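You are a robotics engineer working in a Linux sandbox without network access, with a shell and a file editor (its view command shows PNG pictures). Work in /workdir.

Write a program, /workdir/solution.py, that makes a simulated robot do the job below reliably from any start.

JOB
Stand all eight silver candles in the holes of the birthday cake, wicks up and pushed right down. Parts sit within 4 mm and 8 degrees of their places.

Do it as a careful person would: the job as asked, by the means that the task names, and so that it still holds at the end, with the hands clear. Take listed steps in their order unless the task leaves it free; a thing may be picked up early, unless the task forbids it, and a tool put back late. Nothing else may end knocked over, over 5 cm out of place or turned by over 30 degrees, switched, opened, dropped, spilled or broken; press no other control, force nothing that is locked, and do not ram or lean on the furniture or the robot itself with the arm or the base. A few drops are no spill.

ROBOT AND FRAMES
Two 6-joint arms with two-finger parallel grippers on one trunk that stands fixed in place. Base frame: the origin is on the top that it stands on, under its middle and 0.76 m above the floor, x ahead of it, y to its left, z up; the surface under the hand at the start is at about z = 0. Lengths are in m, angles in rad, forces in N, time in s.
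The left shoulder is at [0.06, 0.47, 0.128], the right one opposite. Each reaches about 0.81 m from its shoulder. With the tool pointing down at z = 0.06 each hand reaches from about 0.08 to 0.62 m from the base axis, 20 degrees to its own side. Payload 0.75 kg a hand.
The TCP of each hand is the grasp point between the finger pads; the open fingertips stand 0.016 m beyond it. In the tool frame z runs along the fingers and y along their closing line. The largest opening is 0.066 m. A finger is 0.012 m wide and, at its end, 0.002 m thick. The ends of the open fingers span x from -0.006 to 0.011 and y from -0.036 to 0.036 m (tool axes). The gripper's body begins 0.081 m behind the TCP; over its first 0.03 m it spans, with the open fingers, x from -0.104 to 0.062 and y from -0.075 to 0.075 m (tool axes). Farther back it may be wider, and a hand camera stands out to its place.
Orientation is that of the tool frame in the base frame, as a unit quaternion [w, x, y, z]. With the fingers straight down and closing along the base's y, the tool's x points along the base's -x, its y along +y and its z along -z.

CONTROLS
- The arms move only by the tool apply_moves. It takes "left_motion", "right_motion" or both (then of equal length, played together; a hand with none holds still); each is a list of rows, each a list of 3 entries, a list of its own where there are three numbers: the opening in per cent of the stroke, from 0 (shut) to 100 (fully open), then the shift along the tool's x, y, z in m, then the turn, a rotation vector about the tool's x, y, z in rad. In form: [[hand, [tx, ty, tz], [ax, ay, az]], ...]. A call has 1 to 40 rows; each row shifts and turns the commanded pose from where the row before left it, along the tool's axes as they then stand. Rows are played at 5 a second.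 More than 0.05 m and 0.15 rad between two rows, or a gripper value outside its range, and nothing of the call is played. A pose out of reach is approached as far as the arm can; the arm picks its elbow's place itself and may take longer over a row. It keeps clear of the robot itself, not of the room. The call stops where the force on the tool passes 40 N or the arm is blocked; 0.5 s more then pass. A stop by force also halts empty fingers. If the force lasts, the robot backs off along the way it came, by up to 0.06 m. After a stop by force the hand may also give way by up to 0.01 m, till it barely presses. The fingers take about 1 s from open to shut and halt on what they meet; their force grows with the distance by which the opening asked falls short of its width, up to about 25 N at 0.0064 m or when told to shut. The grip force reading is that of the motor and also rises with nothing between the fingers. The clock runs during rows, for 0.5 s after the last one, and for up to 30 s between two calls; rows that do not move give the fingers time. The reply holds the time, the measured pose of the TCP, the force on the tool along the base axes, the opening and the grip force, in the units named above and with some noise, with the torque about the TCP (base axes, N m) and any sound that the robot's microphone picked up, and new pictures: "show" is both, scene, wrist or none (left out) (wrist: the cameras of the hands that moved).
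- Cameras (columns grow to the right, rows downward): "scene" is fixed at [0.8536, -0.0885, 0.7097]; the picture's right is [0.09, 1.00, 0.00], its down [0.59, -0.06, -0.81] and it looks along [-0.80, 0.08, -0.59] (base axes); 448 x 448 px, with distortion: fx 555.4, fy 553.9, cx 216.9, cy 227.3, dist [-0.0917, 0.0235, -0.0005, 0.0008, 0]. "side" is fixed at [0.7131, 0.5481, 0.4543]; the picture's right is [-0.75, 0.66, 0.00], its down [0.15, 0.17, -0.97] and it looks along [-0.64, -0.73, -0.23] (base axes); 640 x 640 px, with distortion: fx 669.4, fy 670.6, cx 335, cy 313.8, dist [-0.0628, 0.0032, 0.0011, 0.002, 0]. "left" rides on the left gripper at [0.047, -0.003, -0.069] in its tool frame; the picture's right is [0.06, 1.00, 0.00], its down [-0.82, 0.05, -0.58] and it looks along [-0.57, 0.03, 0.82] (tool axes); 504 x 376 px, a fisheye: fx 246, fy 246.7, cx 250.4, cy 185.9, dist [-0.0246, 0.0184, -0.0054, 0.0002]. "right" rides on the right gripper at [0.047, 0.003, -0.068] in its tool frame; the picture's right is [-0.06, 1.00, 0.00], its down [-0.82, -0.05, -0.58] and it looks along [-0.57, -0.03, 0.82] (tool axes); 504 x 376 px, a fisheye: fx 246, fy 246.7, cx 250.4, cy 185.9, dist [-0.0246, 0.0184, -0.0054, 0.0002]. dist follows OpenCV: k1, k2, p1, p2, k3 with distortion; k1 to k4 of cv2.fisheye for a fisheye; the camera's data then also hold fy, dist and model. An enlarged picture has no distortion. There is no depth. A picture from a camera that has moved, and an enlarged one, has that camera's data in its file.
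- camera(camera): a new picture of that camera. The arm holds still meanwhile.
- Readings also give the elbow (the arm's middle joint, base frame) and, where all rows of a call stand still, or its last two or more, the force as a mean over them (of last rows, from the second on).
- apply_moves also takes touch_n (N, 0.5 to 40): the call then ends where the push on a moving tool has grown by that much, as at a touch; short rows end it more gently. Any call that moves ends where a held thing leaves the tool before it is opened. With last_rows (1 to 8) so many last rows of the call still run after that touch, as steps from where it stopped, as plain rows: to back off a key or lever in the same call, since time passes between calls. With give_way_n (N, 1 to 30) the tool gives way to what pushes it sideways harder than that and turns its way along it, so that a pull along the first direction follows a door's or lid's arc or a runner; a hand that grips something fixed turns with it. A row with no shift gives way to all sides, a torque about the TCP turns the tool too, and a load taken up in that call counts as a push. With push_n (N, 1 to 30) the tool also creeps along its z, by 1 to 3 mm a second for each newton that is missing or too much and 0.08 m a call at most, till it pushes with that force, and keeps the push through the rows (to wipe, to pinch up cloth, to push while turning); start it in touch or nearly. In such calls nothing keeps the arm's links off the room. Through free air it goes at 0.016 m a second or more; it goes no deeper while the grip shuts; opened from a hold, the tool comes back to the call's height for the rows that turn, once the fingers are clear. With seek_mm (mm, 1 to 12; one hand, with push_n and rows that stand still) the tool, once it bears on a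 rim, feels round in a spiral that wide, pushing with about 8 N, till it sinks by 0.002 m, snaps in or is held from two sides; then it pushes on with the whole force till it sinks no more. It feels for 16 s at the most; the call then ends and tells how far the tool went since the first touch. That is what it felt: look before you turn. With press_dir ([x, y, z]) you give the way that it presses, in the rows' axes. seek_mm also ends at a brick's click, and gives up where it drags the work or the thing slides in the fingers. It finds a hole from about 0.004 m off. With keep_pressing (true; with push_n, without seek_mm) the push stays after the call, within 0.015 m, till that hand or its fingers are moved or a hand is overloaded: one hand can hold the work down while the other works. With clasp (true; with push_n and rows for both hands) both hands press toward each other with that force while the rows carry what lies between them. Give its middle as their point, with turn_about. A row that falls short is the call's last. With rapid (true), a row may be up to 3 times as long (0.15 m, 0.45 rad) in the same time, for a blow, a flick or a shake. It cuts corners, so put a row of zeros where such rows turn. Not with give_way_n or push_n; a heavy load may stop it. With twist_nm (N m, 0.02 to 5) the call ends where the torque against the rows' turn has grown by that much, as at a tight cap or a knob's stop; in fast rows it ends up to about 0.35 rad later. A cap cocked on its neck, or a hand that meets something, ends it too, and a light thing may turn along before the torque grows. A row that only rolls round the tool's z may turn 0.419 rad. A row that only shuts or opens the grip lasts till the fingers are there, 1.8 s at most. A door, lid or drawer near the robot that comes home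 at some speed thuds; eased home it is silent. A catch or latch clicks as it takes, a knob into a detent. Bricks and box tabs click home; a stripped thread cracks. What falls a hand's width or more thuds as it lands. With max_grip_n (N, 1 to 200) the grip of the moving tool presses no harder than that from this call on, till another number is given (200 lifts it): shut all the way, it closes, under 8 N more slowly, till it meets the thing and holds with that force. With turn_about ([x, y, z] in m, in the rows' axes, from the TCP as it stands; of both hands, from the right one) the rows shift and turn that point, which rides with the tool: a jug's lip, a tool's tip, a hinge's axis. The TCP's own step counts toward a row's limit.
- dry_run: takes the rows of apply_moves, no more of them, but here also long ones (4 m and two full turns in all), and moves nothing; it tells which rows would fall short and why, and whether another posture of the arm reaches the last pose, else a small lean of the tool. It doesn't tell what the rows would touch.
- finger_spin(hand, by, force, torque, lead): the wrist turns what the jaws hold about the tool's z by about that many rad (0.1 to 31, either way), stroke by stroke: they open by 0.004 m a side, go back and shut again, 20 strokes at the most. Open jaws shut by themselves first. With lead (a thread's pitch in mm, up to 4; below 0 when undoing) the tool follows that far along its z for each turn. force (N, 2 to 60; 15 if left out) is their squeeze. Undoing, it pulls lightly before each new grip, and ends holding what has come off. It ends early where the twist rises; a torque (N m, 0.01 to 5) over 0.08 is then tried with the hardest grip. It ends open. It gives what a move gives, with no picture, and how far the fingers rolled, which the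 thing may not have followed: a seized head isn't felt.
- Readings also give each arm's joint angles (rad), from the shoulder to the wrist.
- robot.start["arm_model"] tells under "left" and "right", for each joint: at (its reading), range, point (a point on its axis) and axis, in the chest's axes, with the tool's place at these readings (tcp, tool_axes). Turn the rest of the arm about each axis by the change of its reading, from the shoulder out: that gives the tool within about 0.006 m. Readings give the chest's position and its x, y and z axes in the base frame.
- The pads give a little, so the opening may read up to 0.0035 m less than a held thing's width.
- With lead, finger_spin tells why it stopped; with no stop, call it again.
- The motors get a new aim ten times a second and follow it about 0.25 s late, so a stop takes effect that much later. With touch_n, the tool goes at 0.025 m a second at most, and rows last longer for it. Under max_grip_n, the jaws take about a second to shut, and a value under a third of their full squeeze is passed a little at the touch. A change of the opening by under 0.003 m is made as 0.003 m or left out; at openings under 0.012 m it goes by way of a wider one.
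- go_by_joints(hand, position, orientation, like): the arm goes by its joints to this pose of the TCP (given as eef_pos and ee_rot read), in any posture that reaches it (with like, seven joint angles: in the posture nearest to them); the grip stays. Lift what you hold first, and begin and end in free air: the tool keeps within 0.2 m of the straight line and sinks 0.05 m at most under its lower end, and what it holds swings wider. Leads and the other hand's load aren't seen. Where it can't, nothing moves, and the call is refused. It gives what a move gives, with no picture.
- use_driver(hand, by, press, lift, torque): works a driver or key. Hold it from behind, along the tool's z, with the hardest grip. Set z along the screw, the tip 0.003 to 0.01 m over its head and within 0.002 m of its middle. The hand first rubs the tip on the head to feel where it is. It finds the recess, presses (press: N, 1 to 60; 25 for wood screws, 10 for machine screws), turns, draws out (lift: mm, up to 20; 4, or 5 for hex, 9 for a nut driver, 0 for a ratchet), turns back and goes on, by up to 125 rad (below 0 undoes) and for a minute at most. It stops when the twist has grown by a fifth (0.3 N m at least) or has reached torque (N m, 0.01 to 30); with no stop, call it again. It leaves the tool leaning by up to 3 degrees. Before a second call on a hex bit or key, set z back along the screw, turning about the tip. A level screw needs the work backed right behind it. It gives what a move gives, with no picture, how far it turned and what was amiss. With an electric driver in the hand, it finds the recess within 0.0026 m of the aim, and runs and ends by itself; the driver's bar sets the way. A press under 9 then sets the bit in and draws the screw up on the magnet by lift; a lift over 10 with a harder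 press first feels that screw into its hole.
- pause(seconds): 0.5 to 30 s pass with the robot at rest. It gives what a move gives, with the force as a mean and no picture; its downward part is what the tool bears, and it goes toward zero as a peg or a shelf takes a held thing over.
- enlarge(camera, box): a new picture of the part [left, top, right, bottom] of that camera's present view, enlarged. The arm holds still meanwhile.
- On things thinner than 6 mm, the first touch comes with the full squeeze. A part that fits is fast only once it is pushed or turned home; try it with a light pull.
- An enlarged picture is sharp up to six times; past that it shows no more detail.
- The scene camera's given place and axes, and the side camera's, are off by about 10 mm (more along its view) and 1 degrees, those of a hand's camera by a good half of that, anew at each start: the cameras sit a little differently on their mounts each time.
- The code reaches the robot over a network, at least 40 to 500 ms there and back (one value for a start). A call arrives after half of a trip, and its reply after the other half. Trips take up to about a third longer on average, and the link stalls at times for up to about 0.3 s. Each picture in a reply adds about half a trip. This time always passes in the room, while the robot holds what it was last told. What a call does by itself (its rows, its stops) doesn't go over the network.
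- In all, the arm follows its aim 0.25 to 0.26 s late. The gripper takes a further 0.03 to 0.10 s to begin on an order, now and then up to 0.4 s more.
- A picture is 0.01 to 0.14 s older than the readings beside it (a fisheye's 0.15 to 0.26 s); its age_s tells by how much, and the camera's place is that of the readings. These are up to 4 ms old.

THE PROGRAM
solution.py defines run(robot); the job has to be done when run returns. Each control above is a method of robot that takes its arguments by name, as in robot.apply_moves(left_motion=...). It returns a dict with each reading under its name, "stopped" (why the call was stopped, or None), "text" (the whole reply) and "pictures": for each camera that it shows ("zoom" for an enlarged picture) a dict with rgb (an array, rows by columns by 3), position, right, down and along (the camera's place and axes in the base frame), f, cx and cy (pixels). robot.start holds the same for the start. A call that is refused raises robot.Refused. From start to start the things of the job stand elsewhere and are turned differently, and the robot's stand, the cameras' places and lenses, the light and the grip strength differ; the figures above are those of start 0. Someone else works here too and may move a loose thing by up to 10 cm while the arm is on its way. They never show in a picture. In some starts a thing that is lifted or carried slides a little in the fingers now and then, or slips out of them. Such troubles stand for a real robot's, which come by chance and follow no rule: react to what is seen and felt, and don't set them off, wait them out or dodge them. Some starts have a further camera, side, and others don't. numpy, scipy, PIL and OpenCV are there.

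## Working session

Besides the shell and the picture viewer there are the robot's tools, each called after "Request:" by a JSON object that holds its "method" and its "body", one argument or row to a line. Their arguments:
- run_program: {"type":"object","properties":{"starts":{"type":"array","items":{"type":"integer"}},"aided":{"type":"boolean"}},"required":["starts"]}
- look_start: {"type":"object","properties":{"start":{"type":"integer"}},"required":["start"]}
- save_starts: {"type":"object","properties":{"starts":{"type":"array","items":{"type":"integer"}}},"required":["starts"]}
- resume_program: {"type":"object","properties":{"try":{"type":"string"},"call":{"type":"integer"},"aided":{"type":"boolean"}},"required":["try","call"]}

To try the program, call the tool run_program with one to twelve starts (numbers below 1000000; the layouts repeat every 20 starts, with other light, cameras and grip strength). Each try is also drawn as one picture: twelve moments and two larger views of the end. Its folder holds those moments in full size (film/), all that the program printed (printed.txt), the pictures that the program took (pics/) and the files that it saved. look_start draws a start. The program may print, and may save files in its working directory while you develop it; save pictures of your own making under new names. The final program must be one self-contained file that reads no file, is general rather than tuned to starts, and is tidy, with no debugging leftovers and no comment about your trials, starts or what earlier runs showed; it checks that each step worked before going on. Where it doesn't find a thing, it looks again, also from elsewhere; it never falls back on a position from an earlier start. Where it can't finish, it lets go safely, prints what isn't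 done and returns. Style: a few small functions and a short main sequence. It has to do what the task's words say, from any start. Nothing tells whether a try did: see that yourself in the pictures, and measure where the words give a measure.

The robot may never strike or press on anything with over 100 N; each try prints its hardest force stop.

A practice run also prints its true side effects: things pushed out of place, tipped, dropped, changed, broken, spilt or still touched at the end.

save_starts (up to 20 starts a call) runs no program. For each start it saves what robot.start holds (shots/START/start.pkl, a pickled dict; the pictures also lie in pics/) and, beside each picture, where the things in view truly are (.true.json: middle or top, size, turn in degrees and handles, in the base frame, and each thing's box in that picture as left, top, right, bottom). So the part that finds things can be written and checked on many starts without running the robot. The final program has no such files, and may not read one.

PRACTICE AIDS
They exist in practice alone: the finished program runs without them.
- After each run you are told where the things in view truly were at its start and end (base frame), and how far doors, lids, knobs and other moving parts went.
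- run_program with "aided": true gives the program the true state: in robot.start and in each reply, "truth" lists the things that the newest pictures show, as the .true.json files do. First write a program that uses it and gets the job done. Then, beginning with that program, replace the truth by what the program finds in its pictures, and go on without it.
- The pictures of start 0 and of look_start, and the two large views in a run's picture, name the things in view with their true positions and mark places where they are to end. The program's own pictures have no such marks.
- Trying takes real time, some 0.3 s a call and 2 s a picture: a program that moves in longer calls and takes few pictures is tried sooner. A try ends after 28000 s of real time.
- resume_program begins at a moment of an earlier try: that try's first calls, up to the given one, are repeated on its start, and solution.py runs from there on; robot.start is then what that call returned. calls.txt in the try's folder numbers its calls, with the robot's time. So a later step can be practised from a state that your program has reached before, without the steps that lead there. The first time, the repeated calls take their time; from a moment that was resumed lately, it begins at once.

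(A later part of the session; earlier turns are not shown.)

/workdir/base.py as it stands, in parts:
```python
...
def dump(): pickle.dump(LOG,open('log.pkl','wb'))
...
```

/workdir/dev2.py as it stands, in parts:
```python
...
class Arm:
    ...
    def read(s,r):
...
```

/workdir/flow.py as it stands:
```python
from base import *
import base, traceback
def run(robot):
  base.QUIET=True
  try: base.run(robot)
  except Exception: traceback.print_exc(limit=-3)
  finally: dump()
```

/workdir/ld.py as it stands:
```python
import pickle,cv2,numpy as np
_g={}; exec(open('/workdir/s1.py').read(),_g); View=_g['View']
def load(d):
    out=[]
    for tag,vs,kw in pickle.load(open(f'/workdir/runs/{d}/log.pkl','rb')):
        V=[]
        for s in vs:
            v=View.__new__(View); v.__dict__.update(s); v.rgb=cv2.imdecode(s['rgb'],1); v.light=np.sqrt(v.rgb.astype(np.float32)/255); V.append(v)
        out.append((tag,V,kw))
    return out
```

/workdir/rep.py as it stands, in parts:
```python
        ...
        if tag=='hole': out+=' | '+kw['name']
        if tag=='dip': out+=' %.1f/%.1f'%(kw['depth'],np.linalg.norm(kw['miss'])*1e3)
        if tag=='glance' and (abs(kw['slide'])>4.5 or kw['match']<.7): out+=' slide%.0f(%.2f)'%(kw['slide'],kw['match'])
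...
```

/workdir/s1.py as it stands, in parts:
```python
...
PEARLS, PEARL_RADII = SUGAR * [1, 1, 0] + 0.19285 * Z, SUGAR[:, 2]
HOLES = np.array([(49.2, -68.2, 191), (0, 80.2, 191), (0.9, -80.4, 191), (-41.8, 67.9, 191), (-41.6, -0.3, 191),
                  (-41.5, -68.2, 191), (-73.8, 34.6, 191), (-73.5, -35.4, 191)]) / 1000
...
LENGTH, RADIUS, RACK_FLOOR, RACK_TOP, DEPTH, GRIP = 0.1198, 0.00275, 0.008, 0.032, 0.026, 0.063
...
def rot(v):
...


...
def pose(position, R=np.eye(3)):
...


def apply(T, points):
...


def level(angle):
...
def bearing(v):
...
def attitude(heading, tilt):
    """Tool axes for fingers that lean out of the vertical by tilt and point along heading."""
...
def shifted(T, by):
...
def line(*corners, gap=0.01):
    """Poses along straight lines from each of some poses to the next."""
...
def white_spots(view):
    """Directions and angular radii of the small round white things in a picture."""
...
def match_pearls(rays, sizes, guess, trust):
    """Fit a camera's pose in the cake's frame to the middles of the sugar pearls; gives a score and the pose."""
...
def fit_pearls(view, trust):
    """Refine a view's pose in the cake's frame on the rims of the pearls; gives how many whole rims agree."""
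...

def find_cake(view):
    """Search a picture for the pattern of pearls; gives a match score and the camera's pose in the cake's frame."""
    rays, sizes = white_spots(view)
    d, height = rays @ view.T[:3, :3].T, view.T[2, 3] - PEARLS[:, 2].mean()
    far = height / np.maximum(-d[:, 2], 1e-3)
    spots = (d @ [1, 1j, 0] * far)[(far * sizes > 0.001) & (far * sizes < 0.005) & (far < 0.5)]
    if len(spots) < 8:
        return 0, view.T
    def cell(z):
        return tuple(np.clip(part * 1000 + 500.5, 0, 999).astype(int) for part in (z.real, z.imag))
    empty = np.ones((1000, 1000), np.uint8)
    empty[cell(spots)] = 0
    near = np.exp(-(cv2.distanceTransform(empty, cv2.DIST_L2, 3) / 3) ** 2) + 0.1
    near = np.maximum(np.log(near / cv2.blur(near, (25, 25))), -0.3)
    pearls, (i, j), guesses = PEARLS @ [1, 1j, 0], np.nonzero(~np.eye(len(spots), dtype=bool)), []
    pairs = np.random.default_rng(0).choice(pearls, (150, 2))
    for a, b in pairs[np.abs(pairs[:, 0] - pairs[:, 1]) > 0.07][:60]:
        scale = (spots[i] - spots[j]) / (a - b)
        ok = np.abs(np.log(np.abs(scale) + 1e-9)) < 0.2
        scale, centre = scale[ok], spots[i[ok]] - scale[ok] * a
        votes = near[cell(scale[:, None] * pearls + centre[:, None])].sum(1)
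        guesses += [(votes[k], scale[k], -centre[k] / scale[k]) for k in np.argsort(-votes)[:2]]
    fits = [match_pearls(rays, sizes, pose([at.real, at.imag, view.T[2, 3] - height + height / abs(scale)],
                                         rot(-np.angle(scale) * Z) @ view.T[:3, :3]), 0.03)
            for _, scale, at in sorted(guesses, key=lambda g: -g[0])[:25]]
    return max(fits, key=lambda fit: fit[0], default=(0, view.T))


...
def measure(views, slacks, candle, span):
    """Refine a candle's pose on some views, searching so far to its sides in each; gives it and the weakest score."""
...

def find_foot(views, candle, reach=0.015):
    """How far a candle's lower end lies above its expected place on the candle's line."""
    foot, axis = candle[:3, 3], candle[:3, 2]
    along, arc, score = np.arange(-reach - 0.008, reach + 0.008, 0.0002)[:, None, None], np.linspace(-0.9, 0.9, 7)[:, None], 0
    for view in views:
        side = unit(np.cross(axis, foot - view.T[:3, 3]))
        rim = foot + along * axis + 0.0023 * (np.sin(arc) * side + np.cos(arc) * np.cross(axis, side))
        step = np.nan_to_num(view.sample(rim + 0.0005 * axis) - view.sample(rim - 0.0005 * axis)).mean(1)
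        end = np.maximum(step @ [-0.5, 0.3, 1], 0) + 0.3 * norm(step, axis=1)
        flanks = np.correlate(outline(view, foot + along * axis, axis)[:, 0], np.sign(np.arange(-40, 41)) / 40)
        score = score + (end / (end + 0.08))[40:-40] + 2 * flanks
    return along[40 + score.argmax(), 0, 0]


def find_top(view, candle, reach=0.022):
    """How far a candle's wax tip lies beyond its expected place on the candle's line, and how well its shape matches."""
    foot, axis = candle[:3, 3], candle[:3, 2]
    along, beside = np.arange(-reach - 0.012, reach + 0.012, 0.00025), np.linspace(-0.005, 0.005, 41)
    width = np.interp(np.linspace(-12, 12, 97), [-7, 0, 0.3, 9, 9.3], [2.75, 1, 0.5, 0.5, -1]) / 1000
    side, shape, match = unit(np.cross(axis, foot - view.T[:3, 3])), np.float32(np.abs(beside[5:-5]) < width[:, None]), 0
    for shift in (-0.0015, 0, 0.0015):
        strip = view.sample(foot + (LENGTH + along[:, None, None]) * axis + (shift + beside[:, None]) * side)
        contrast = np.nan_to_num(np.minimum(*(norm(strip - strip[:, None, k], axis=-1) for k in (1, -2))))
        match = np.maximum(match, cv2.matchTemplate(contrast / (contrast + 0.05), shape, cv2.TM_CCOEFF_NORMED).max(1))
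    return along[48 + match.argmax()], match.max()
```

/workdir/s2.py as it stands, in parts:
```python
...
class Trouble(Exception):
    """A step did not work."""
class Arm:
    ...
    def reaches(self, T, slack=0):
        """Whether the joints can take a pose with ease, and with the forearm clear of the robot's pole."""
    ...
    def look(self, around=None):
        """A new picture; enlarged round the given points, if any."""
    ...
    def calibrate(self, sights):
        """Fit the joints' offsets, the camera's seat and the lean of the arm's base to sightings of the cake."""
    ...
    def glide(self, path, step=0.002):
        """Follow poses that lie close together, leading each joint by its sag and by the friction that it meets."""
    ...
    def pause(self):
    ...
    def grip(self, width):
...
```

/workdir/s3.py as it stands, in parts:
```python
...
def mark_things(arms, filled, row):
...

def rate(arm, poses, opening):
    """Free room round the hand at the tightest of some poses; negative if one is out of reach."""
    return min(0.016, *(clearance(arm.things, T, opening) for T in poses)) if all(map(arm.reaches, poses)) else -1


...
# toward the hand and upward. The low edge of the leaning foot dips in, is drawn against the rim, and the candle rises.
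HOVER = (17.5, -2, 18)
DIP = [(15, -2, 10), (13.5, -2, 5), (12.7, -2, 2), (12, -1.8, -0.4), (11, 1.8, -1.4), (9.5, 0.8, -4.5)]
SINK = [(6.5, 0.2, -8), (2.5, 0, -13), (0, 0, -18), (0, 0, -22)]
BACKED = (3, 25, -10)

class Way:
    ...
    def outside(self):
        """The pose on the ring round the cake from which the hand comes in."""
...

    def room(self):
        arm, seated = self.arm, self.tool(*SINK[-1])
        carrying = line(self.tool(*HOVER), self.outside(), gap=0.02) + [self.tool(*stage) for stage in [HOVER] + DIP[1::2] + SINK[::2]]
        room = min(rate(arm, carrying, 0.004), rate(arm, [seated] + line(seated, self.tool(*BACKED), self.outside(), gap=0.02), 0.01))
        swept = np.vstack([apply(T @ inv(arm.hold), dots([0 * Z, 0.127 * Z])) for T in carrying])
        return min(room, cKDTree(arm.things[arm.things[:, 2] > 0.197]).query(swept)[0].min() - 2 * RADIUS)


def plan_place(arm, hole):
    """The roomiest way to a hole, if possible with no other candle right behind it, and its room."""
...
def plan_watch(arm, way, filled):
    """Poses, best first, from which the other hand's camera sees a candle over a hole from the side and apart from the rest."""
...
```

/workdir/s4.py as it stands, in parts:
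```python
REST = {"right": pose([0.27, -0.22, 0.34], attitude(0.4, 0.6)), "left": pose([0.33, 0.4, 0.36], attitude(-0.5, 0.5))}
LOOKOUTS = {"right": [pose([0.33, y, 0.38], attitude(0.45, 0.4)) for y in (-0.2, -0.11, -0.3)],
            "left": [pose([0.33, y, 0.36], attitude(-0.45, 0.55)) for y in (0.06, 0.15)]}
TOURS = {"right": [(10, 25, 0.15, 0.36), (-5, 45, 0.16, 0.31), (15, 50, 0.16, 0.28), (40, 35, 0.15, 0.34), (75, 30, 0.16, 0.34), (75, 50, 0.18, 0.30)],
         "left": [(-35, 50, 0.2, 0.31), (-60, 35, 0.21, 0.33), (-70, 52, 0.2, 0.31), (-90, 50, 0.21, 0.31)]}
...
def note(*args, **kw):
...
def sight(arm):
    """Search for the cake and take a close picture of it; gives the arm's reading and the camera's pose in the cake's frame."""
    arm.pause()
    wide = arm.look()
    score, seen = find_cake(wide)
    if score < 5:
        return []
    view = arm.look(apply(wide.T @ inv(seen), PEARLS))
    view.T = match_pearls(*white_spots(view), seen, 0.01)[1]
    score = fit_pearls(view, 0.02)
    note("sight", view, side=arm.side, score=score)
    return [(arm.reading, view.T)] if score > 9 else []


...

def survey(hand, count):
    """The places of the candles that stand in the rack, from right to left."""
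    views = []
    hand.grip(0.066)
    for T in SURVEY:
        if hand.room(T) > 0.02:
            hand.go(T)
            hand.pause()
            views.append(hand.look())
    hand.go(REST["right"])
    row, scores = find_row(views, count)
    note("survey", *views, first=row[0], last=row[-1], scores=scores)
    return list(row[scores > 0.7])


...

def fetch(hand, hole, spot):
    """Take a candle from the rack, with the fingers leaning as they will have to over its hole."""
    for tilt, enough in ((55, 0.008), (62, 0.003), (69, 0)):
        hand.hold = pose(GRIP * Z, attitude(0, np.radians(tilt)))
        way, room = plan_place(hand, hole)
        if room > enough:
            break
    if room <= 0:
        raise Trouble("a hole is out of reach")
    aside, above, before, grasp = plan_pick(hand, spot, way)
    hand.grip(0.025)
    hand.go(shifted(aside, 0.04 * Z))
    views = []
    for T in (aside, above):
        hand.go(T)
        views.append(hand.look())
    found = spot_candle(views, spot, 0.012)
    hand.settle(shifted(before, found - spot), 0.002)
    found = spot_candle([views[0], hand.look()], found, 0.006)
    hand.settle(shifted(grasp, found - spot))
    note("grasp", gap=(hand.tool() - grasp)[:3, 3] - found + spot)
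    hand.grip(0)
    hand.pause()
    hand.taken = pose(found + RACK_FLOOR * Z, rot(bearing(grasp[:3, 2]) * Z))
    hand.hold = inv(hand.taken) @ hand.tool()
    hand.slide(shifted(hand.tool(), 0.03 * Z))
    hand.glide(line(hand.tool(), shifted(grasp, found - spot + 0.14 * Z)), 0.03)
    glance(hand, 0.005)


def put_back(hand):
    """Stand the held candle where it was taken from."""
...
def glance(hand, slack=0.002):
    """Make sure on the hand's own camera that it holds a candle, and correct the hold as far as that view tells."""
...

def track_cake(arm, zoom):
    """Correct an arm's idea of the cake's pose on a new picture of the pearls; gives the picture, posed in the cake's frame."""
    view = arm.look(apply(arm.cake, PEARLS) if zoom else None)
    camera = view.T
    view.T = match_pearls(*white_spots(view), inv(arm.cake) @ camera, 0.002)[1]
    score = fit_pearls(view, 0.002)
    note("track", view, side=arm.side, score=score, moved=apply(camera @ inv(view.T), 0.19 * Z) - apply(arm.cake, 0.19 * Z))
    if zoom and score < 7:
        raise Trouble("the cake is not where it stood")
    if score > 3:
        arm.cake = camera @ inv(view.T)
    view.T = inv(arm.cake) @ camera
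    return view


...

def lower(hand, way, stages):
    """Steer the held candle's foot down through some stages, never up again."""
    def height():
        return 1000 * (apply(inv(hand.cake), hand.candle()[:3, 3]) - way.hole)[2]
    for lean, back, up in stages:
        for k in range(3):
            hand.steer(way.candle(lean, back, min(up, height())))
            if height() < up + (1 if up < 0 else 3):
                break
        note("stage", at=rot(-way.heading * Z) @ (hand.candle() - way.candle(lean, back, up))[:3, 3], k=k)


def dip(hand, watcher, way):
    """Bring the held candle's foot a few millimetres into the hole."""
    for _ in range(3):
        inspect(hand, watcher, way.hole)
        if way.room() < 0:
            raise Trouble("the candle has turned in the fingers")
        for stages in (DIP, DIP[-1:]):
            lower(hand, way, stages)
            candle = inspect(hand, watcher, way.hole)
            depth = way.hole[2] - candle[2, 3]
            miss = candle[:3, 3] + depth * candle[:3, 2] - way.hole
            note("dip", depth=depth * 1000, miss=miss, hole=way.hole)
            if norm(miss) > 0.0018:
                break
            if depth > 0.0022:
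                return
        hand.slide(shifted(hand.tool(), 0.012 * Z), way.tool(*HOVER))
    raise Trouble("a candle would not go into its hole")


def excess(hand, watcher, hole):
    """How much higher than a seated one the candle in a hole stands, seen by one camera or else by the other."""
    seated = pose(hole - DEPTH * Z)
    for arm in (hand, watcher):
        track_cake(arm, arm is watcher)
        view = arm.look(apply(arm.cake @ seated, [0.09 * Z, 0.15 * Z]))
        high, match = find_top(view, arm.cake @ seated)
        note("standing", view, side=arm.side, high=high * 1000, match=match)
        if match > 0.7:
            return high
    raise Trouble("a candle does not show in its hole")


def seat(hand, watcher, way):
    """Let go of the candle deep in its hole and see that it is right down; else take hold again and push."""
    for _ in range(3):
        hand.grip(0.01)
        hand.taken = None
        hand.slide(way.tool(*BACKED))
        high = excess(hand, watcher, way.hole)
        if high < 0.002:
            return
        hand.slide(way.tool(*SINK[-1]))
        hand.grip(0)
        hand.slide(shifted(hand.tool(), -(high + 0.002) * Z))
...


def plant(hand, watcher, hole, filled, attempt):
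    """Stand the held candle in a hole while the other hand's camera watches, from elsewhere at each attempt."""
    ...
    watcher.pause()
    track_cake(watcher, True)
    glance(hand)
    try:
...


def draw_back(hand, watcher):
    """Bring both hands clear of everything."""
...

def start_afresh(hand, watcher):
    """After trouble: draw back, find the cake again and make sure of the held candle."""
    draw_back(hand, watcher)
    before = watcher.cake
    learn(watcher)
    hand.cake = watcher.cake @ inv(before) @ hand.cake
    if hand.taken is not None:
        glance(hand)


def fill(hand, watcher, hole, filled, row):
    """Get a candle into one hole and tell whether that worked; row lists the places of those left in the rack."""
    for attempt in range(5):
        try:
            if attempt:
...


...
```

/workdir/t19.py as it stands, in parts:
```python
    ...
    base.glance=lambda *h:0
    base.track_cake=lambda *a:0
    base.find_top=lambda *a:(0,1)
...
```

View /workdir/viz/a.png

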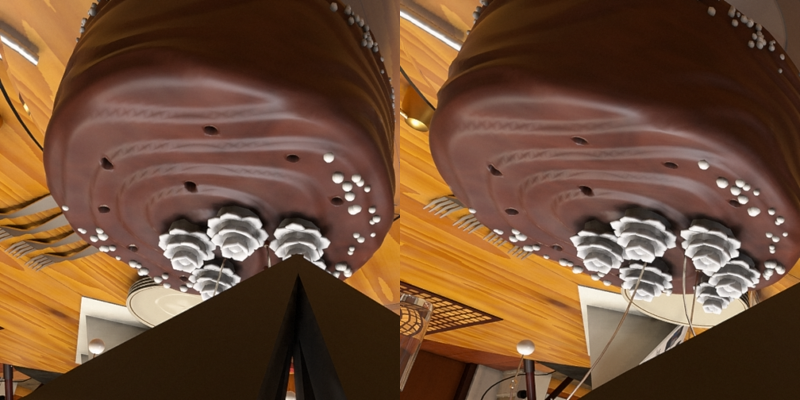

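```bash
cd /workdir && cat > t31.py <<'E'
import glob,time
from base import *
from ld import load
np.set_printoptions(precision=1)
for d in sorted(glob.glob('runs/03[235]*')):
    for t,V,kw in load(d[5:]):
        if t=='hole': break
        if t=='sight' and kw['score']<14.6:
            v=V[0]; T0=v.T.copy(); sp=white_spots(v); s=d[-2:]+' %s %.1f:'%(kw['side'],kw['score'])
            for k in range(3):
                m,v.T=match_pearls(*sp,v.T,0.03); sc=fit_pearls(v,0.02)
                s+=' (%.0f) %.1f %.1fmm'%(m,sc,norm((v.T-T0)[:3,3])*1e3)
            v.T=T0
            for k in range(3):
                sc=fit_pearls(v,0.02); s+=' | %.1f %.1fmm'%(sc,norm((v.T-T0)[:3,3])*1e3)
            print(s)
E
python t31.py
```

```text
23 left 13.8: (11) 13.8 0.0mm (11) 13.8 0.0mm (11) 13.8 0.0mm | 13.8 0.1mm | 13.8 0.1mm | 13.8 0.1mm
23 right 11.9: (7) 11.9 0.0mm (7) 11.9 0.0mm (7) 11.9 0.0mm | 11.9 0.0mm | 11.9 0.0mm | 11.9 0.0mm
26 left 7.2: (7) 7.2 0.1mm (7) 7.2 0.1mm (7) 7.2 0.0mm | 7.2 0.6mm | 7.1 0.9mm | 7.1 1.0mm
26 left 12.1: (10) 15.4 3.6mm (10) 15.4 3.6mm (10) 15.4 3.6mm | 12.1 0.0mm | 12.1 0.0mm | 12.1 0.0mm
27 left 8.2: (7) 9.1 3.5mm (9) 16.7 9.7mm (9) 16.7 9.7mm | 9.3 2.8mm | 9.4 3.5mm | 10.3 6.3mm
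31 left 13.7: (14) 20.1 3.5mm (14) 20.1 3.5mm (14) 20.1 3.5mm | 20.1 3.5mm | 20.1 3.5mm | 20.1 3.5mm
33 left 8.7: (9) 8.7 0.0mm (9) 8.7 0.0mm (9) 8.7 0.0mm | 8.8 0.3mm | 8.7 0.2mm | 8.8 0.3mm
33 left 8.2: (15) 17.1 10.4mm (15) 17.1 10.4mm (15) 17.1 10.4mm | 10.8 5.0mm | 11.6 6.7mm | 17.1 10.4mm
37 left 7.2: (5) 7.3 0.0mm (5) 7.2 0.0mm (5) 7.3 0.0mm | 7.3 0.2mm | 7.3 0.2mm | 7.3 0.2mm
38 left 10.4: (13) 22.6 9.4mm (13) 22.6 9.4mm (13) 22.6 9.4mm | 10.5 0.1mm | 10.5 0.1mm | 10.5 0.1mm
39 right 13.9: (10) 13.9 0.0mm (10) 13.9 0.0mm (10) 13.9 0.0mm | 13.9 0.0mm | 13.9 0.0mm | 13.9 0.0mm
39 right 14.6: (9) 14.6 0.0mm (9) 14.6 0.0mm (9) 14.6 0.0mm | 14.6 0.0mm | 14.6 0.0mm | 14.6 0.0mm
40 right 14.5: (11) 14.5 0.0mm (11) 14.5 0.0mm (11) 14.5 0.0mm | 14.5 0.0mm | 14.5 0.0mm | 14.5 0.0mm
```

```bash
cd /workdir && cp s[1-4].py /tmp/ && python - <<'E'
def sub(f,a,b):
    s=open(f).read(); assert s.count(a)==1,(f,a,s.count(a)); open(f,'w').write(s.replace(a,b))
sub('s1.py','def find_foot(views, candle, reach=0.015):','def find_foot(views, candle, reach):')
sub('s1.py','def find_top(view, candle, reach=0.022):','def find_top(view, candle, reach=0.022, sideways=0.0015):')
sub('s1.py','for shift in (-0.0015, 0, 0.0015):','for shift in np.arange(-sideways, sideways + 0.001, 0.0015):')
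sub('s1.py','''def find_cake(view):''','''def refit(view, starts, trust):
    """Fit a view's pose to the pearls' middles and then to their rims, from each of some starts; gives the best score."""
    spots, fits = white_spots(view), []
    for start in starts:
        view.T = match_pearls(*spots, start, trust)[1]
        fits.append((fit_pearls(view, trust), view.T))
    score, view.T = max(fits, key=lambda fit: fit[0])
    return score


def find_cake(view):''')
sub('s3.py','''def rate(arm, poses, opening):''','''def rate(arm, poses, opening, slack=0):''')
sub('s3.py','''if all(map(arm.reaches, poses)) else -1''','''if all(arm.reaches(T, slack) for T in poses) else -1''')
sub('s3.py','''HOVER = (17.5, -2, 18)
DIP = [(15, -2, 10), (13.5, -2, 5), (12.7, -2, 2), (12, -1.8, -0.4), (11, 1.8, -1.4), (9.5, 0.8, -4.5)]
''','''HOVER = (17.5, -2, 18)
NEAR = [(16.5, -2, 15), (15, -2, 10), (13.5, -2, 5.5)]
DIP = [(13.2, -2, 4.5), (12.7, -2, 2), (12, -1.8, -0.4), (11, 1.8, -1.4), (9.5, 0.8, -4)]
''')
s=open('s3.py').read()
a=s.index('    def room(self):'); b=s.index('        swept =')
s=s[:a]+'''    def room(self, slack=0):
        """The least free room round the hand and the candle on the way in and out."""
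        arm, seated = self.arm, self.tool(*SINK[-1])
        carrying = line(self.tool(*HOVER), self.outside(), gap=0.02) + [self.tool(*stage) for stage in [HOVER] + DIP[::2] + SINK[::2]]
        leaving = [seated] + line(seated, self.tool(*BACKED), self.outside(), gap=0.02)
        room = min(rate(arm, carrying, 0.004, slack), rate(arm, leaving, 0.01, slack))
'''+s[b:]
open('s3.py','w').write(s)
s=open('s4.py').read()
a=s.index('    view.T = match_pearls(*white_spots(view), seen, 0.01)'); b=s.index('def survey')
s=s[:a]+'''    view.T = seen
    for _ in range(3):
        score = refit(view, [view.T], 0.02)
    note("sight", view, side=arm.side, score=score)
    return [(arm.reading, view.T)] if score > 10 else []


def search(arm):
    """Go from lookout to lookout until the cake shows; gives that sighting."""
    for lookout in LOOKOUTS[arm.side] * 2:
        arm.go(lookout)
        sights = sight(arm)
        if sights:
            return sights
    raise Trouble(f"the {arm.side} camera does not find the cake")


def learn(arm):
    """Find the cake and look at it from several sides to learn the errors of the arm and its camera."""
    for _ in range(3):
        sights = search(arm)
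        arm.calibrate(sights)
        mark_things([arm], HOLES, [])
        for heading, tilt, distance, height in TOURS[arm.side]:
            T = pose(arm.cake[:3, 3] - distance * level(np.radians(heading)) + height * Z, attitude(*np.radians([heading, tilt])))
            if arm.reaches(T):
                arm.go(T)
                sights += sight(arm)
        misfit = arm.calibrate(sights)
        note("learn", side=arm.side, n=len(sights), misfit=misfit, cake=arm.cake[:3, 3], state={k: getattr(arm, k) for k in ("cake", "base", "offsets", "seat")})
        if len(sights) > 2 and misfit < 1:
            return arm.go(REST[arm.side])
    raise Trouble(f"the {arm.side} camera's views of the cake do not agree")


'''+s[b:]
a=s.index('def track_cake'); b=s.index('def lower(')
s=s[:a]+'''def track_cake(arm, view, sags=(0,)):
    """Correct an arm's idea of the cake's pose on a picture of the pearls; gives how well they fit."""
    camera = view.T
    score = refit(view, [shifted(inv(arm.cake) @ camera, sag * Z) for sag in sags], 0.002)
    note("track", view, side=arm.side, score=score, step=inv(arm.cake) @ camera @ inv(view.T))
    if score > 3:
        arm.cake = camera @ inv(view.T)
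    view.T = camera
    return score


def watch_cake(hand, watcher):
    """See with the watching camera that the cake stands where it did, and follow it where it has given way a little."""
    before = watcher.cake
    if track_cake(watcher, watcher.look(apply(before, PEARLS)), (0, -0.004, 0.004)) < 7:
        watcher.cake = before
        raise Trouble("the cake is not where it stood")
    hand.cake = watcher.cake @ inv(before) @ hand.cake


def inspect(hand, watcher, hole):
    """Measure the held candle with both cameras and correct the hold; gives the candle's pose in the cake's frame."""
    hand.pause()
    watch_cake(hand, watcher)
    ends = apply(inv(hand.cake) @ hand.candle(), [-0.015 * Z, 0.055 * Z])
    aside, wide = watcher.look(apply(watcher.cake, ends)), hand.look()
    track_cake(hand, wide)
    close = hand.look(apply(hand.cake, ends))
    for view, arm in ((aside, watcher), (wide, hand), (close, hand)):
        view.T = inv(arm.cake) @ view.T
    tool = inv(hand.cake) @ hand.tool()
    hand.pause()
    hand.cake, guess = hand.tool() @ inv(tool), tool @ inv(hand.hold)
    height = guess[2, 3] - hole[2]
    candle, score = measure((aside, close), (0.012, 0.0015), guess, (max(0.005, 0.004 - height), hand.hold[2, 3] - 0.013))
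    slide, match = (find_foot((aside, close), candle, 0.7 * height), 1) if height > 0.002 else find_top(wide, candle)
    candle = candle @ pose(slide * (match > 0.7) * Z)
    note("measure", aside, close, match=match, slide=slide * 1e3, gap=(candle - guess)[:3, 3], axis=candle[:3, 2], score=score, foot=candle[:3, 3] - hole, hole=hole)
    if score < 0.35:
        raise Trouble("the held candle does not show")
    hand.hold = inv(candle) @ tool
    return candle


'''+s[b:]
a=s.index('def dip('); b=s.index('def plant(')
s=s[:a]+'''def dip(hand, watcher, way):
    """Bring the held candle's foot a few millimetres into the hole."""
    for _ in range(3):
        inspect(hand, watcher, way.hole)
        if way.room(6) < -0.003:
            raise Trouble("the candle has turned in the fingers")
        for stages in (NEAR, DIP, DIP[-1:]):
            lower(hand, way, stages)
            candle = inspect(hand, watcher, way.hole)
            depth = way.hole[2] - candle[2, 3]
            miss = candle[:3, 3] + depth * candle[:3, 2] - way.hole
            note("dip", depth=depth * 1000, miss=miss, hole=way.hole, first=stages is NEAR)
            if stages is not NEAR and norm(miss) > 0.0018:
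                break
            if stages is not NEAR and depth > 0.0022:
                return
        hand.slide(shifted(hand.tool(), 0.012 * Z), way.tool(*HOVER))
    raise Trouble("a candle would not go into its hole")


def excess(hand, way):
    """Back off from a candle in its hole and see how much higher than a seated one it stands."""
    for rise in (0, 0.01):
        hand.slide(shifted(way.tool(*BACKED), rise * Z))
        track_cake(hand, hand.look())
        seated = hand.cake @ pose(way.hole - DEPTH * Z)
        view = hand.look(apply(seated, [0.09 * Z, 0.15 * Z]))
        high, match = find_top(view, seated, 0.022, 0.006)
        note("standing", view, side=hand.side, high=high * 1000, match=match)
        if match > 0.7:
            return high
    raise Trouble("a candle does not show in its hole")


def seat(hand, way):
    """Let go of the candle deep in its hole and see that it is right down; else take hold again and push."""
    for _ in range(3):
        hand.grip(0.01)
        hand.taken = None
        high = excess(hand, way)
        if high < 0.002:
            return
        hand.slide(way.tool(*SINK[-1]))
        hand.grip(0)
        hand.slide(shifted(hand.tool(), -(high + 0.002) * Z))
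    hand.grip(0.01)
    raise Trouble("a candle is not right down")


'''+s[b:]
s=s.replace('seat(hand, watcher, way)','seat(hand, way)').replace('    track_cake(watcher, True)\n','    watch_cake(hand, watcher)\n')
s=s.replace('''    way, room = plan_place(hand, hole)
    if room < 0:
        raise Trouble("a hole is out of reach")
    hand.go(way.outside())''','''    way, room = plan_place(hand, hole)
    if room < -0.0005:
        raise Trouble("a hole is out of reach")
    hand.go(way.outside())''')
a=s.index('def start_afresh'); b=s.index('def fill(')
s=s[:a]+'''def start_afresh(hand, watcher):
    """After trouble: draw back, find the cake again and make sure of the held candle."""
    draw_back(hand, watcher)
    for arm in (watcher, hand):
        seen = search(arm)[0][1]
        cake = arm.tool() @ arm.seat @ inv(seen)
        arm.cake = pose(apply(cake, 0.19 * Z) * [1, 1, 0], rot(bearing(cake[:3, 0]) * Z))
        mark_things([arm], HOLES, [])
        arm.go(REST[arm.side])
    if hand.taken is not None:
        glance(hand)


'''+s[b:]
open('s4.py','w').write(s)
E
sed -n '/^def plant/,$p' s4.py
```

```text
def plant(hand, watcher, hole, filled, attempt):
    """Stand the held candle in a hole while the other hand's camera watches, from elsewhere at each attempt."""
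    way, room = plan_place(hand, hole)
    if room < -0.0005:
        raise Trouble("a hole is out of reach")
    hand.go(way.outside())
    lookouts = plan_watch(watcher, way, filled)
    watcher.go(lookouts[3 * attempt % len(lookouts)])
    watcher.pause()
    watch_cake(hand, watcher)
    glance(hand)
    try:
        hand.slide(way.tool(*HOVER))
        dip(hand, watcher, way)
        for stage in SINK:
            hand.glide([way.tool(*stage)])
        filled.append(hole)
        seat(hand, way)
    finally:
        hand.slide(way.tool(*(BACKED if hand.taken is None else HOVER)), way.outside())
        watcher.go(REST["left"])


def draw_back(hand, watcher):
    """Bring both hands clear of everything."""
    watcher.go(REST["left"])
    hand.slide(shifted(hand.tool(), max(0, 0.21 - hand.tool()[2, 3]) * Z))
    hand.go(REST["right"])


def start_afresh(hand, watcher):
    """After trouble: draw back, find the cake again and make sure of the held candle."""
    draw_back(hand, watcher)
    for arm in (watcher, hand):
        seen = search(arm)[0][1]
        cake = arm.tool() @ arm.seat @ inv(seen)
        arm.cake = pose(apply(cake, 0.19 * Z) * [1, 1, 0], rot(bearing(cake[:3, 0]) * Z))
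        mark_things([arm], HOLES, [])
        arm.go(REST[arm.side])
    if hand.taken is not None:
        glance(hand)


def fill(hand, watcher, hole, filled, row):
    """Get a candle into one hole and tell whether that worked; row lists the places of those left in the rack."""
    for attempt in range(5):
        try:
            if attempt:
                start_afresh(hand, watcher)
            if attempt == 3 and hand.taken is not None:
                put_back(hand)
            if hand.taken is None:
                if attempt or not row:
                    row[:] = survey(hand, len(HOLES) - len(filled))
                if not row:
                    raise Trouble("no candle is left in the rack")
                mark_things([hand, watcher], filled, row[1:])
                fetch(hand, hole, row.pop(0))
            mark_things([hand, watcher], filled, row)
            plant(hand, watcher, hole, filled, attempt)
            return True
        except Trouble as trouble:
            note("trouble", what=str(trouble))
            print("Trouble:", trouble)
            if filled and filled[-1] is hole:
                break
    return False


def run(robot):
    hand, watcher, filled, row, done = Arm(robot, "right"), Arm(robot, "left"), [], [], 0
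    try:
        draw_back(hand, watcher)
        for arm in (watcher, hand):
            arm.grip(0)
            learn(arm)
        for hole in HOLES:
            note("hole", name="HGFEDCBA"[norm(HOLES - hole, axis=1).argmin()])
            done += fill(hand, watcher, hole, filled, row)
        if hand.taken is not None:
            put_back(hand)
        draw_back(hand, watcher)
    except (Trouble, robot.Refused) as trouble:
        print("Stopped:", trouble)
    if done < len(HOLES):
        print(f"Not done: {len(HOLES) - done} of the {len(HOLES)} candles are not known to stand right down in the cake.")
```

```bash
cd /workdir && python - <<'E'
s=open('s4.py').read()
a=s.index('def fill(')
s=s[:a]+'''def fill_holes(hand, watcher, done):
    """Fill the holes from the far side on. After trouble look at everything anew, and at times take the next hole first."""
    todo, filled, row = list(HOLES), [], []
    for attempt in range(10):
        try:
            if attempt:
                start_afresh(hand, watcher)
            if hand.taken is None:
                row = survey(hand, len(todo))
            while todo:
                note("hole", name="HGFEDCBA"[norm(HOLES - todo[0], axis=1).argmin()])
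                mark_things([hand, watcher], filled, row[hand.taken is None:])
                if hand.taken is None:
                    fetch(hand, todo[0], row)
                plant(hand, watcher, todo[0], filled, attempt)
                done.append(todo.pop(0))
            return
        except Trouble as trouble:
            note("trouble", what=str(trouble))
            print("Trouble:", trouble)
            if len(filled) + len(todo) > len(HOLES):
                todo.pop(0)
            elif attempt % 2:
                todo[:2] = todo[:2][::-1]


def run(robot):
    hand, watcher, done = Arm(robot, "right"), Arm(robot, "left"), []
    try:
        draw_back(hand, watcher)
        for arm in (watcher, hand):
            arm.grip(0)
            learn(arm)
        fill_holes(hand, watcher, done)
        if hand.taken is not None:
            put_back(hand)
        draw_back(hand, watcher)
    except (Trouble, robot.Refused) as trouble:
        print("Stopped:", trouble)
    if len(done) < len(HOLES):
        print(f"Not done: {len(HOLES) - len(done)} of the {len(HOLES)} candles are not known to stand right down in the cake.")
'''
s=s.replace('''def fetch(hand, hole, spot):
    """Take a candle from the rack, with the fingers leaning as they will have to over its hole."""
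''','''def fetch(hand, hole, row):
    """Take the first candle of the row in the rack, with the fingers leaning as they will have to over its hole."""
    if not row:
        raise Trouble("no candle is left in the rack")
    spot = row.pop(0)
''')
s=s.replace('''            if hand.taken is None:
                row = survey(hand, len(todo))''','''            if todo and hand.taken is None:
                row = survey(hand, len(todo))''')
open('s4.py','w').write(s)
s=open('rep.py').read()
s=s.replace("if tag=='dip':","if tag=='dip' and not kw.get('first'):")
open('rep.py','w').write(s)
s=open('t19.py').read().replace("base.track_cake=lambda *a:0","base.track_cake=base.watch_cake=lambda *a:0"); open('t19.py','w').write(s)
E
cp flow.py flow_plain.py
cat > flow_H.py <<'E'
from base import *
import base, traceback
def run(robot):
  base.QUIET=True
  try:
    hand, watcher = Arm(robot, "right"), Arm(robot, "left")
    draw_back(hand, watcher)
    for arm in (watcher, hand):
        arm.grip(0); learn(arm)
    row=survey(hand,8); hole=HOLES[0]
    mark_things([hand, watcher], [], row[1:]); fetch(hand,hole,row)
    for n in range(7):
        note('hole',name='H')
        way, room = plan_place(hand, hole)
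        hand.go(way.outside())
        if n==0:
            watcher.go(plan_watch(watcher, way, [])[0]); watcher.pause()
        watch_cake(hand, watcher); glance(hand)
        hand.slide(way.tool(*HOVER))
        dip(hand,watcher,way)
        if n<6: hand.slide(shifted(hand.tool(), 0.012 * Z), way.tool(*HOVER), way.outside())
    for stage in SINK: hand.glide([way.tool(*stage)])
    seat(hand,way); hand.slide(way.outside())
  except Exception: traceback.print_exc(limit=-3)
  finally: dump()
E
cp flow_H.py flow.py; python t19.py 2 9
```

```text
2 323 3584 GO-left:-1000/27/125 |H way2 way4 110(16) way8 |G 25(16) |F 25(16) |E 25(16) |D 30(16) |C 35(16) |B 45(16) |A 55(16)
9 322 3469 |H way6 way6 140(16) way5 |G 25(16) |F 20(16) |E 25(16) |D 25(16) |C 30(16) |B 35(16) |A 40(16)
```

Request:
{"method": "run_program", "body": {
  "starts": [39,40,37,41],
  "aided": true
}}

```text
start 39: the program ran to its end; ended at 605 s after 324 calls; force stops 0; side effects: candle is still touched; picture: runs/038_start39/film.png
truly, at the start (base frame, m): silver birthday candle middle [0.251, 0.138, 0.072], turned 160.0 degrees; silver birthday candle middle [0.236, 0.099, 0.072], turned 160.0 degrees; silver birthday candle middle [0.222, 0.059, 0.072], turned 160.0 degrees; silver birthday candle middle [0.207, 0.02, 0.072], turned 160.0 degrees; silver birthday candle middle [0.192, -0.019, 0.072], turned 160.0 degrees; silver birthday candle middle [0.178, -0.059, 0.072], turned 160.0 degrees; silver birthday candle middle [0.163, -0.098, 0.072], turned 160.0 degrees; silver birthday candle middle [0.148, -0.138, 0.072], turned 160.0 degrees; pearl cake pick middle [0.496, -0.138, 0.242], turned -90.0 degrees; chocolate birthday cake middle [0.47, -0.07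, 0.157], turned 0.0 degrees; pearl cake pick middle [0.496, 0.01, 0.237], turned 90.0 degrees; pearl cake pick middle [0.561, -0.066, 0.252], turned 0.0 degrees; greeting card middle [0.501, 0.52, 0.074], turned -85.0 degrees; black mobile phone middle [0.29, 0.44, 0.005], turned -80.0 degrees; phone side button middle [0.324, 0.408, 0.005], slid to -0.0 (shut 0.0, open 0.001); glass cake stand middle [0.47, -0.07, 0.053], turned 180.0 degrees
truly, at the end (base frame, m): silver birthday candle middle [0.251, 0.138, 0.072], turned 160.0 degrees; silver birthday candle middle [0.236, 0.099, 0.072], turned 160.0 degrees; silver birthday candle middle [0.222, 0.059, 0.072], turned 160.0 degrees; silver birthday candle middle [0.207, 0.02, 0.072], turned 160.0 degrees; silver birthday candle middle [0.192, -0.019, 0.072], turned 160.0 degrees; silver birthday candle middle [0.178, -0.059, 0.072], turned 160.0 degrees; silver birthday candle middle [0.163, -0.098, 0.072], turned 160.0 degrees; silver birthday candle middle [0.525, -0.155, 0.263], turned 137.0 degrees; pearl cake pick middle [0.486, -0.137, 0.241], turned -101.0 degrees; pearl cake pick middle [0.561, -0.074, 0.252], turned -12.0 degrees; chocolate birthday cake middle [0.47, -0.071, 0.157], turned 0.0 degrees; pearl cake pick middle [0.509, 0.009, 0.236], turned 78.0 degrees; glass cake stand middle [0.47, -0.07, 0.053], turned 180.0 degrees; wooden candle block middle [0.2, 0.0, 0.016], turned -110.0 degrees; glass cake dome middle [0.83, -0.07, 0.102], turned 180.0 degrees; brass candle snuffer middle [0.348, -0.367, 0.018], turned -2.0 degrees
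truly, parts that move: phone side button slides from 0 (shut) to 1 (open) mm: -0 at the start, -0 to -0 on the way, -0 at the end; lighter safety slide slides from 0 (shut) to 8 (open) mm: -0 at the start, -0 to -0 on the way, -0 at the end; lighter trigger slides from 0 (shut) to 7 (open) mm: -0 at the start, -0 to -0 on the way, -0 at the end; camera shutter button slides from 0 (shut) to 2 (open) mm: -0 at the start, -0 to -0 on the way, -0 at the end; camera power button slides from 0 (shut) to 2 (open) mm: -0 at the start, -0 to -0 on the way, -0 at the end; camera battery flap turns from 0 (shut) to 110 (open) degrees: 0 at the start, 0 to 0 on the way, 0 at the end; blue flip cap turns from 0 (shut) to 170 (open) degrees: 170 at the start, 170 to 170 on the way, 170 at the end
Traceback (most recent call last):
  File "/workdir/flow.py", line 20, in run
    dip(hand,watcher,way)
    ~~~^^^^^^^^^^^^^^^^^^
  File "<string>", line 808, in dip
  File "<string>", line 788, in inspect
base.Trouble: the held candle does not show

start 40: the program ran to its end; ended at 584 s after 426 calls; force stops 0; side effects: none; picture: runs/038_start40/film.png
truly, at the start (base frame, m): silver birthday candle middle [0.203, 0.124, 0.072], turned 179.0 degrees; silver birthday candle middle [0.202, 0.082, 0.072], turned 179.0 degrees; silver birthday candle middle [0.202, 0.04, 0.072], turned 179.0 degrees; silver birthday candle middle [0.201, -0.002, 0.072], turned 179.0 degrees; silver birthday candle middle [0.2, -0.044, 0.072], turned 179.0 degrees; silver birthday candle middle [0.199, -0.086, 0.072], turned 179.0 degrees; silver birthday candle middle [0.199, -0.128, 0.072], turned 179.0 degrees; silver birthday candle middle [0.198, -0.17, 0.072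], turned 179.0 degrees; pearl cake pick middle [0.496, -0.138, 0.242], turned -90.0 degrees; pearl cake pick middle [0.496, 0.01, 0.237], turned 90.0 degrees; chocolate birthday cake middle [0.47, -0.07, 0.157], turned 0.0 degrees; pearl cake pick middle [0.561, -0.066, 0.252], turned 0.0 degrees; greeting card middle [0.501, 0.52, 0.074], turned -85.0 degrees; black mobile phone middle [0.29, 0.44, 0.005], turned -80.0 degrees; phone side button middle [0.324, 0.408, 0.005], slid to -0.0 (shut 0.0, open 0.001); glass cake stand middle [0.47, -0.07, 0.053], turned 180.0 degrees
truly, at the end (base frame, m): silver birthday candle middle [0.203, 0.124, 0.072], turned 179.0 degrees; silver birthday candle middle [0.202, 0.082, 0.072], turned 179.0 degrees; silver birthday candle middle [0.202, 0.04, 0.072], turned 179.0 degrees; silver birthday candle middle [0.201, -0.002, 0.072], turned 179.0 degrees; silver birthday candle middle [0.2, -0.044, 0.072], turned 179.0 degrees; silver birthday candle middle [0.2, -0.086, 0.072], turned 179.0 degrees; silver birthday candle middle [0.199, -0.128, 0.072], turned 179.0 degrees; silver birthday candle middle [0.52, -0.138, 0.229], turned 171.0 degrees; pearl cake pick middle [0.485, -0.137, 0.241], turned -101.0 degrees; pearl cake pick middle [0.562, -0.069, 0.252], turned -4.0 degrees; chocolate birthday cake middle [0.47, -0.071, 0.157], turned 0.0 degrees; pearl cake pick middle [0.509, 0.009, 0.236], turned 78.0 degrees; glass cake stand middle [0.47, -0.07, 0.053], turned 180.0 degrees; brass candle snuffer middle [0.348, -0.367, 0.018], turned -2.0 degrees; wooden candle block middle [0.201, -0.023, 0.016], turned -91.0 degrees; lighter trigger middle [0.289, -0.314, 0.011], slid to -0.0 (shut 0.0, open 0.007)
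truly, parts that move: phone side button slides from 0 (shut) to 1 (open) mm: -0 at the start, -0 to -0 on the way, -0 at the end; lighter trigger slides from 0 (shut) to 7 (open) mm: -0 at the start, -0 to -0 on the way, -0 at the end; camera shutter button slides from 0 (shut) to 2 (open) mm: -0 at the start, -0 to -0 on the way, -0 at the end; lighter safety slide slides from 0 (shut) to 8 (open) mm: -0 at the start, -0 to -0 on the way, -0 at the end; camera power button slides from 0 (shut) to 2 (open) mm: -0 at the start, -0 to -0 on the way, -0 at the end; camera battery flap turns from 0 (shut) to 110 (open) degrees: 0 at the start, 0 to 0 on the way, 0 at the end; blue flip cap turns from 0 (shut) to 170 (open) degrees: 170 at the start, 170 to 170 on the way, 170 at the end

start 37: the program ran to its end; ended at 407 s after 207 calls; force stops 0; side effects: candle is still touched; picture: runs/038_start37/film.png
truly, at the start (base frame, m): silver birthday candle middle [0.215, 0.179, 0.072], turned 178.0 degrees; silver birthday candle middle [0.213, 0.137, 0.072], turned 178.0 degrees; silver birthday candle middle [0.211, 0.095, 0.072], turned 178.0 degrees; silver birthday candle middle [0.21, 0.053, 0.072], turned 178.0 degrees; silver birthday candle middle [0.208, 0.011, 0.072], turned 178.0 degrees; silver birthday candle middle [0.207, -0.031, 0.072], turned 178.0 degrees; silver birthday candle middle [0.205, -0.073, 0.072], turned 178.0 degrees; silver birthday candle middle [0.203, -0.115, 0.072], turned 178.0 degrees; blue flip cap middle [0.172, -0.621, 0.197], turned to 170.0 degrees (shut 0.0, open 170.0); camera power button middle [0.242, -0.448, 0.06], slid to -0.0 (shut 0.0, open 0.002); blue shaker lid middle [0.124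, -0.629, 0.179], turned 180.0 degrees; camera shutter button middle [0.218, -0.441, 0.06], slid to -0.0 (shut 0.0, open 0.002); pearl cake pick middle [0.496, 0.011, 0.237], turned 90.0 degrees; black compact camera middle [0.25, -0.45, 0.03], turned -15.0 degrees; camera battery flap middle [0.2, -0.437, 0.029], turned to 0.0 degrees (shut 0.0, open 110.0); camera wrist strap middle [0.359, -0.472, 0.002]
truly, at the end (base frame, m): silver birthday candle middle [0.215, 0.179, 0.072], turned 178.0 degrees; silver birthday candle middle [0.213, 0.137, 0.072], turned 178.0 degrees; silver birthday candle middle [0.211, 0.095, 0.072], turned 178.0 degrees; silver birthday candle middle [0.21, 0.053, 0.072], turned 178.0 degrees; silver birthday candle middle [0.208, 0.011, 0.072], turned 178.0 degrees; silver birthday candle middle [0.207, -0.031, 0.072], turned 178.0 degrees; silver birthday candle middle [0.205, -0.073, 0.072], turned 178.0 degrees; silver birthday candle middle [0.517, -0.149, 0.255], turned -172.0 degrees; pearl cake pick middle [0.496, -0.138, 0.241], turned -90.0 degrees; pearl cake pick middle [0.561, -0.066, 0.251], turned 0.0 degrees; chocolate birthday cake middle [0.47, -0.07, 0.156], turned 0.0 degrees; pearl cake pick middle [0.499, 0.01, 0.236], turned 87.0 degrees; glass cake stand middle [0.47, -0.07, 0.053], turned -180.0 degrees; wooden candle block middle [0.209, 0.032, 0.016], turned -92.0 degrees; glass cake dome middle [0.83, -0.07, 0.102], turned -180.0 degrees; brass candle snuffer middle [0.348, -0.367, 0.018], turned -2.0 degrees
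truly, parts that move: blue flip cap turns from 0 (shut) to 170 (open) degrees: 170 at the start, 170 to 170 on the way, 170 at the end; camera power button slides from 0 (shut) to 2 (open) mm: -0 at the start, -0 to -0 on the way, -0 at the end; camera shutter button slides from 0 (shut) to 2 (open) mm: -0 at the start, -0 to -0 on the way, -0 at the end; camera battery flap turns from 0 (shut) to 110 (open) degrees: 0 at the start, 0 to 0 on the way, 0 at the end; lighter safety slide slides from 0 (shut) to 8 (open) mm: -0 at the start, -0 to -0 on the way, -0 at the end; lighter trigger slides from 0 (shut) to 7 (open) mm: -0 at the start, -0 to -0 on the way, -0 at the end; phone side button slides from 0 (shut) to 1 (open) mm: -0 at the start, -0 to -0 on the way, -0 at the end
Traceback (most recent call last):
  File "/workdir/flow.py", line 20, in run
    dip(hand,watcher,way)
    ~~~^^^^^^^^^^^^^^^^^^
  File "<string>", line 813, in dip
  File "<string>", line 788, in inspect
base.Trouble: the held candle does not show

start 41: the program ran to its end; ended at 690 s after 480 calls; force stops 0; side effects: none; picture: runs/038_start41/film.png
truly, at the start (base frame, m): silver birthday candle middle [0.179, 0.108, 0.072], turned -167.0 degrees; silver birthday candle middle [0.189, 0.067, 0.072], turned -167.0 degrees; silver birthday candle middle [0.198, 0.026, 0.072], turned -167.0 degrees; silver birthday candle middle [0.208, -0.014, 0.072], turned -167.0 degrees; silver birthday candle middle [0.218, -0.055, 0.072], turned -167.0 degrees; silver birthday candle middle [0.227, -0.096, 0.072], turned -167.0 degrees; silver birthday candle middle [0.237, -0.137, 0.072], turned -167.0 degrees; silver birthday candle middle [0.246, -0.178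, 0.072], turned -167.0 degrees; pearl cake pick middle [0.496, -0.138, 0.242], turned -90.0 degrees; pearl cake pick middle [0.496, 0.01, 0.237], turned 90.0 degrees; chocolate birthday cake middle [0.47, -0.07, 0.157], turned 0.0 degrees; pearl cake pick middle [0.561, -0.066, 0.252], turned 0.0 degrees; wooden candle block middle [0.213, -0.035, 0.016], turned -77.0 degrees; glass cake stand middle [0.47, -0.07, 0.053], turned 180.0 degrees; lighter safety slide middle [0.285, -0.28, 0.011], slid to -0.0 (shut 0.0, open 0.008); red candle lighter middle [0.305, -0.304, 0.011], turned 20.0 degrees
truly, at the end (base frame, m): silver birthday candle middle [0.179, 0.108, 0.072], turned -167.0 degrees; silver birthday candle middle [0.189, 0.068, 0.072], turned -167.0 degrees; silver birthday candle middle [0.199, 0.027, 0.072], turned -167.0 degrees; silver birthday candle middle [0.208, -0.014, 0.072], turned -167.0 degrees; silver birthday candle middle [0.218, -0.055, 0.072], turned -167.0 degrees; silver birthday candle middle [0.228, -0.096, 0.072], turned -167.0 degrees; silver birthday candle middle [0.237, -0.137, 0.072], turned -167.0 degrees; silver birthday candle middle [0.521, -0.139, 0.229], turned -160.0 degrees; pearl cake pick middle [0.485, -0.137, 0.241], turned -102.0 degrees; pearl cake pick middle [0.561, -0.06, 0.252], turned 11.0 degrees; chocolate birthday cake middle [0.471, -0.071, 0.157], turned 0.0 degrees; pearl cake pick middle [0.509, 0.009, 0.236], turned 78.0 degrees; glass cake stand middle [0.47, -0.07, 0.053], turned -180.0 degrees; wooden candle block middle [0.213, -0.035, 0.016], turned -77.0 degrees; brass candle snuffer middle [0.348, -0.367, 0.018], turned -2.0 degrees; lighter trigger middle [0.289, -0.314, 0.011], slid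 to -0.0 (shut 0.0, open 0.007)
truly, parts that move: lighter safety slide slides from 0 (shut) to 8 (open) mm: -0 at the start, -0 to -0 on the way, -0 at the end; phone side button slides from 0 (shut) to 1 (open) mm: -0 at the start, -0 to -0 on the way, -0 at the end; lighter trigger slides from 0 (shut) to 7 (open) mm: -0 at the start, -0 to -0 on the way, -0 at the end; camera shutter button slides from 0 (shut) to 2 (open) mm: -0 at the start, -0 to -0 on the way, -0 at the end; camera power button slides from 0 (shut) to 2 (open) mm: -0 at the start, -0 to -0 on the way, -0 at the end; camera battery flap turns from 0 (shut) to 110 (open) degrees: 0 at the start, 0 to 0 on the way, 0 at the end; blue flip cap turns from 0 (shut) to 170 (open) degrees: 170 at the start, 170 to 170 on the way, 170 at the end
```

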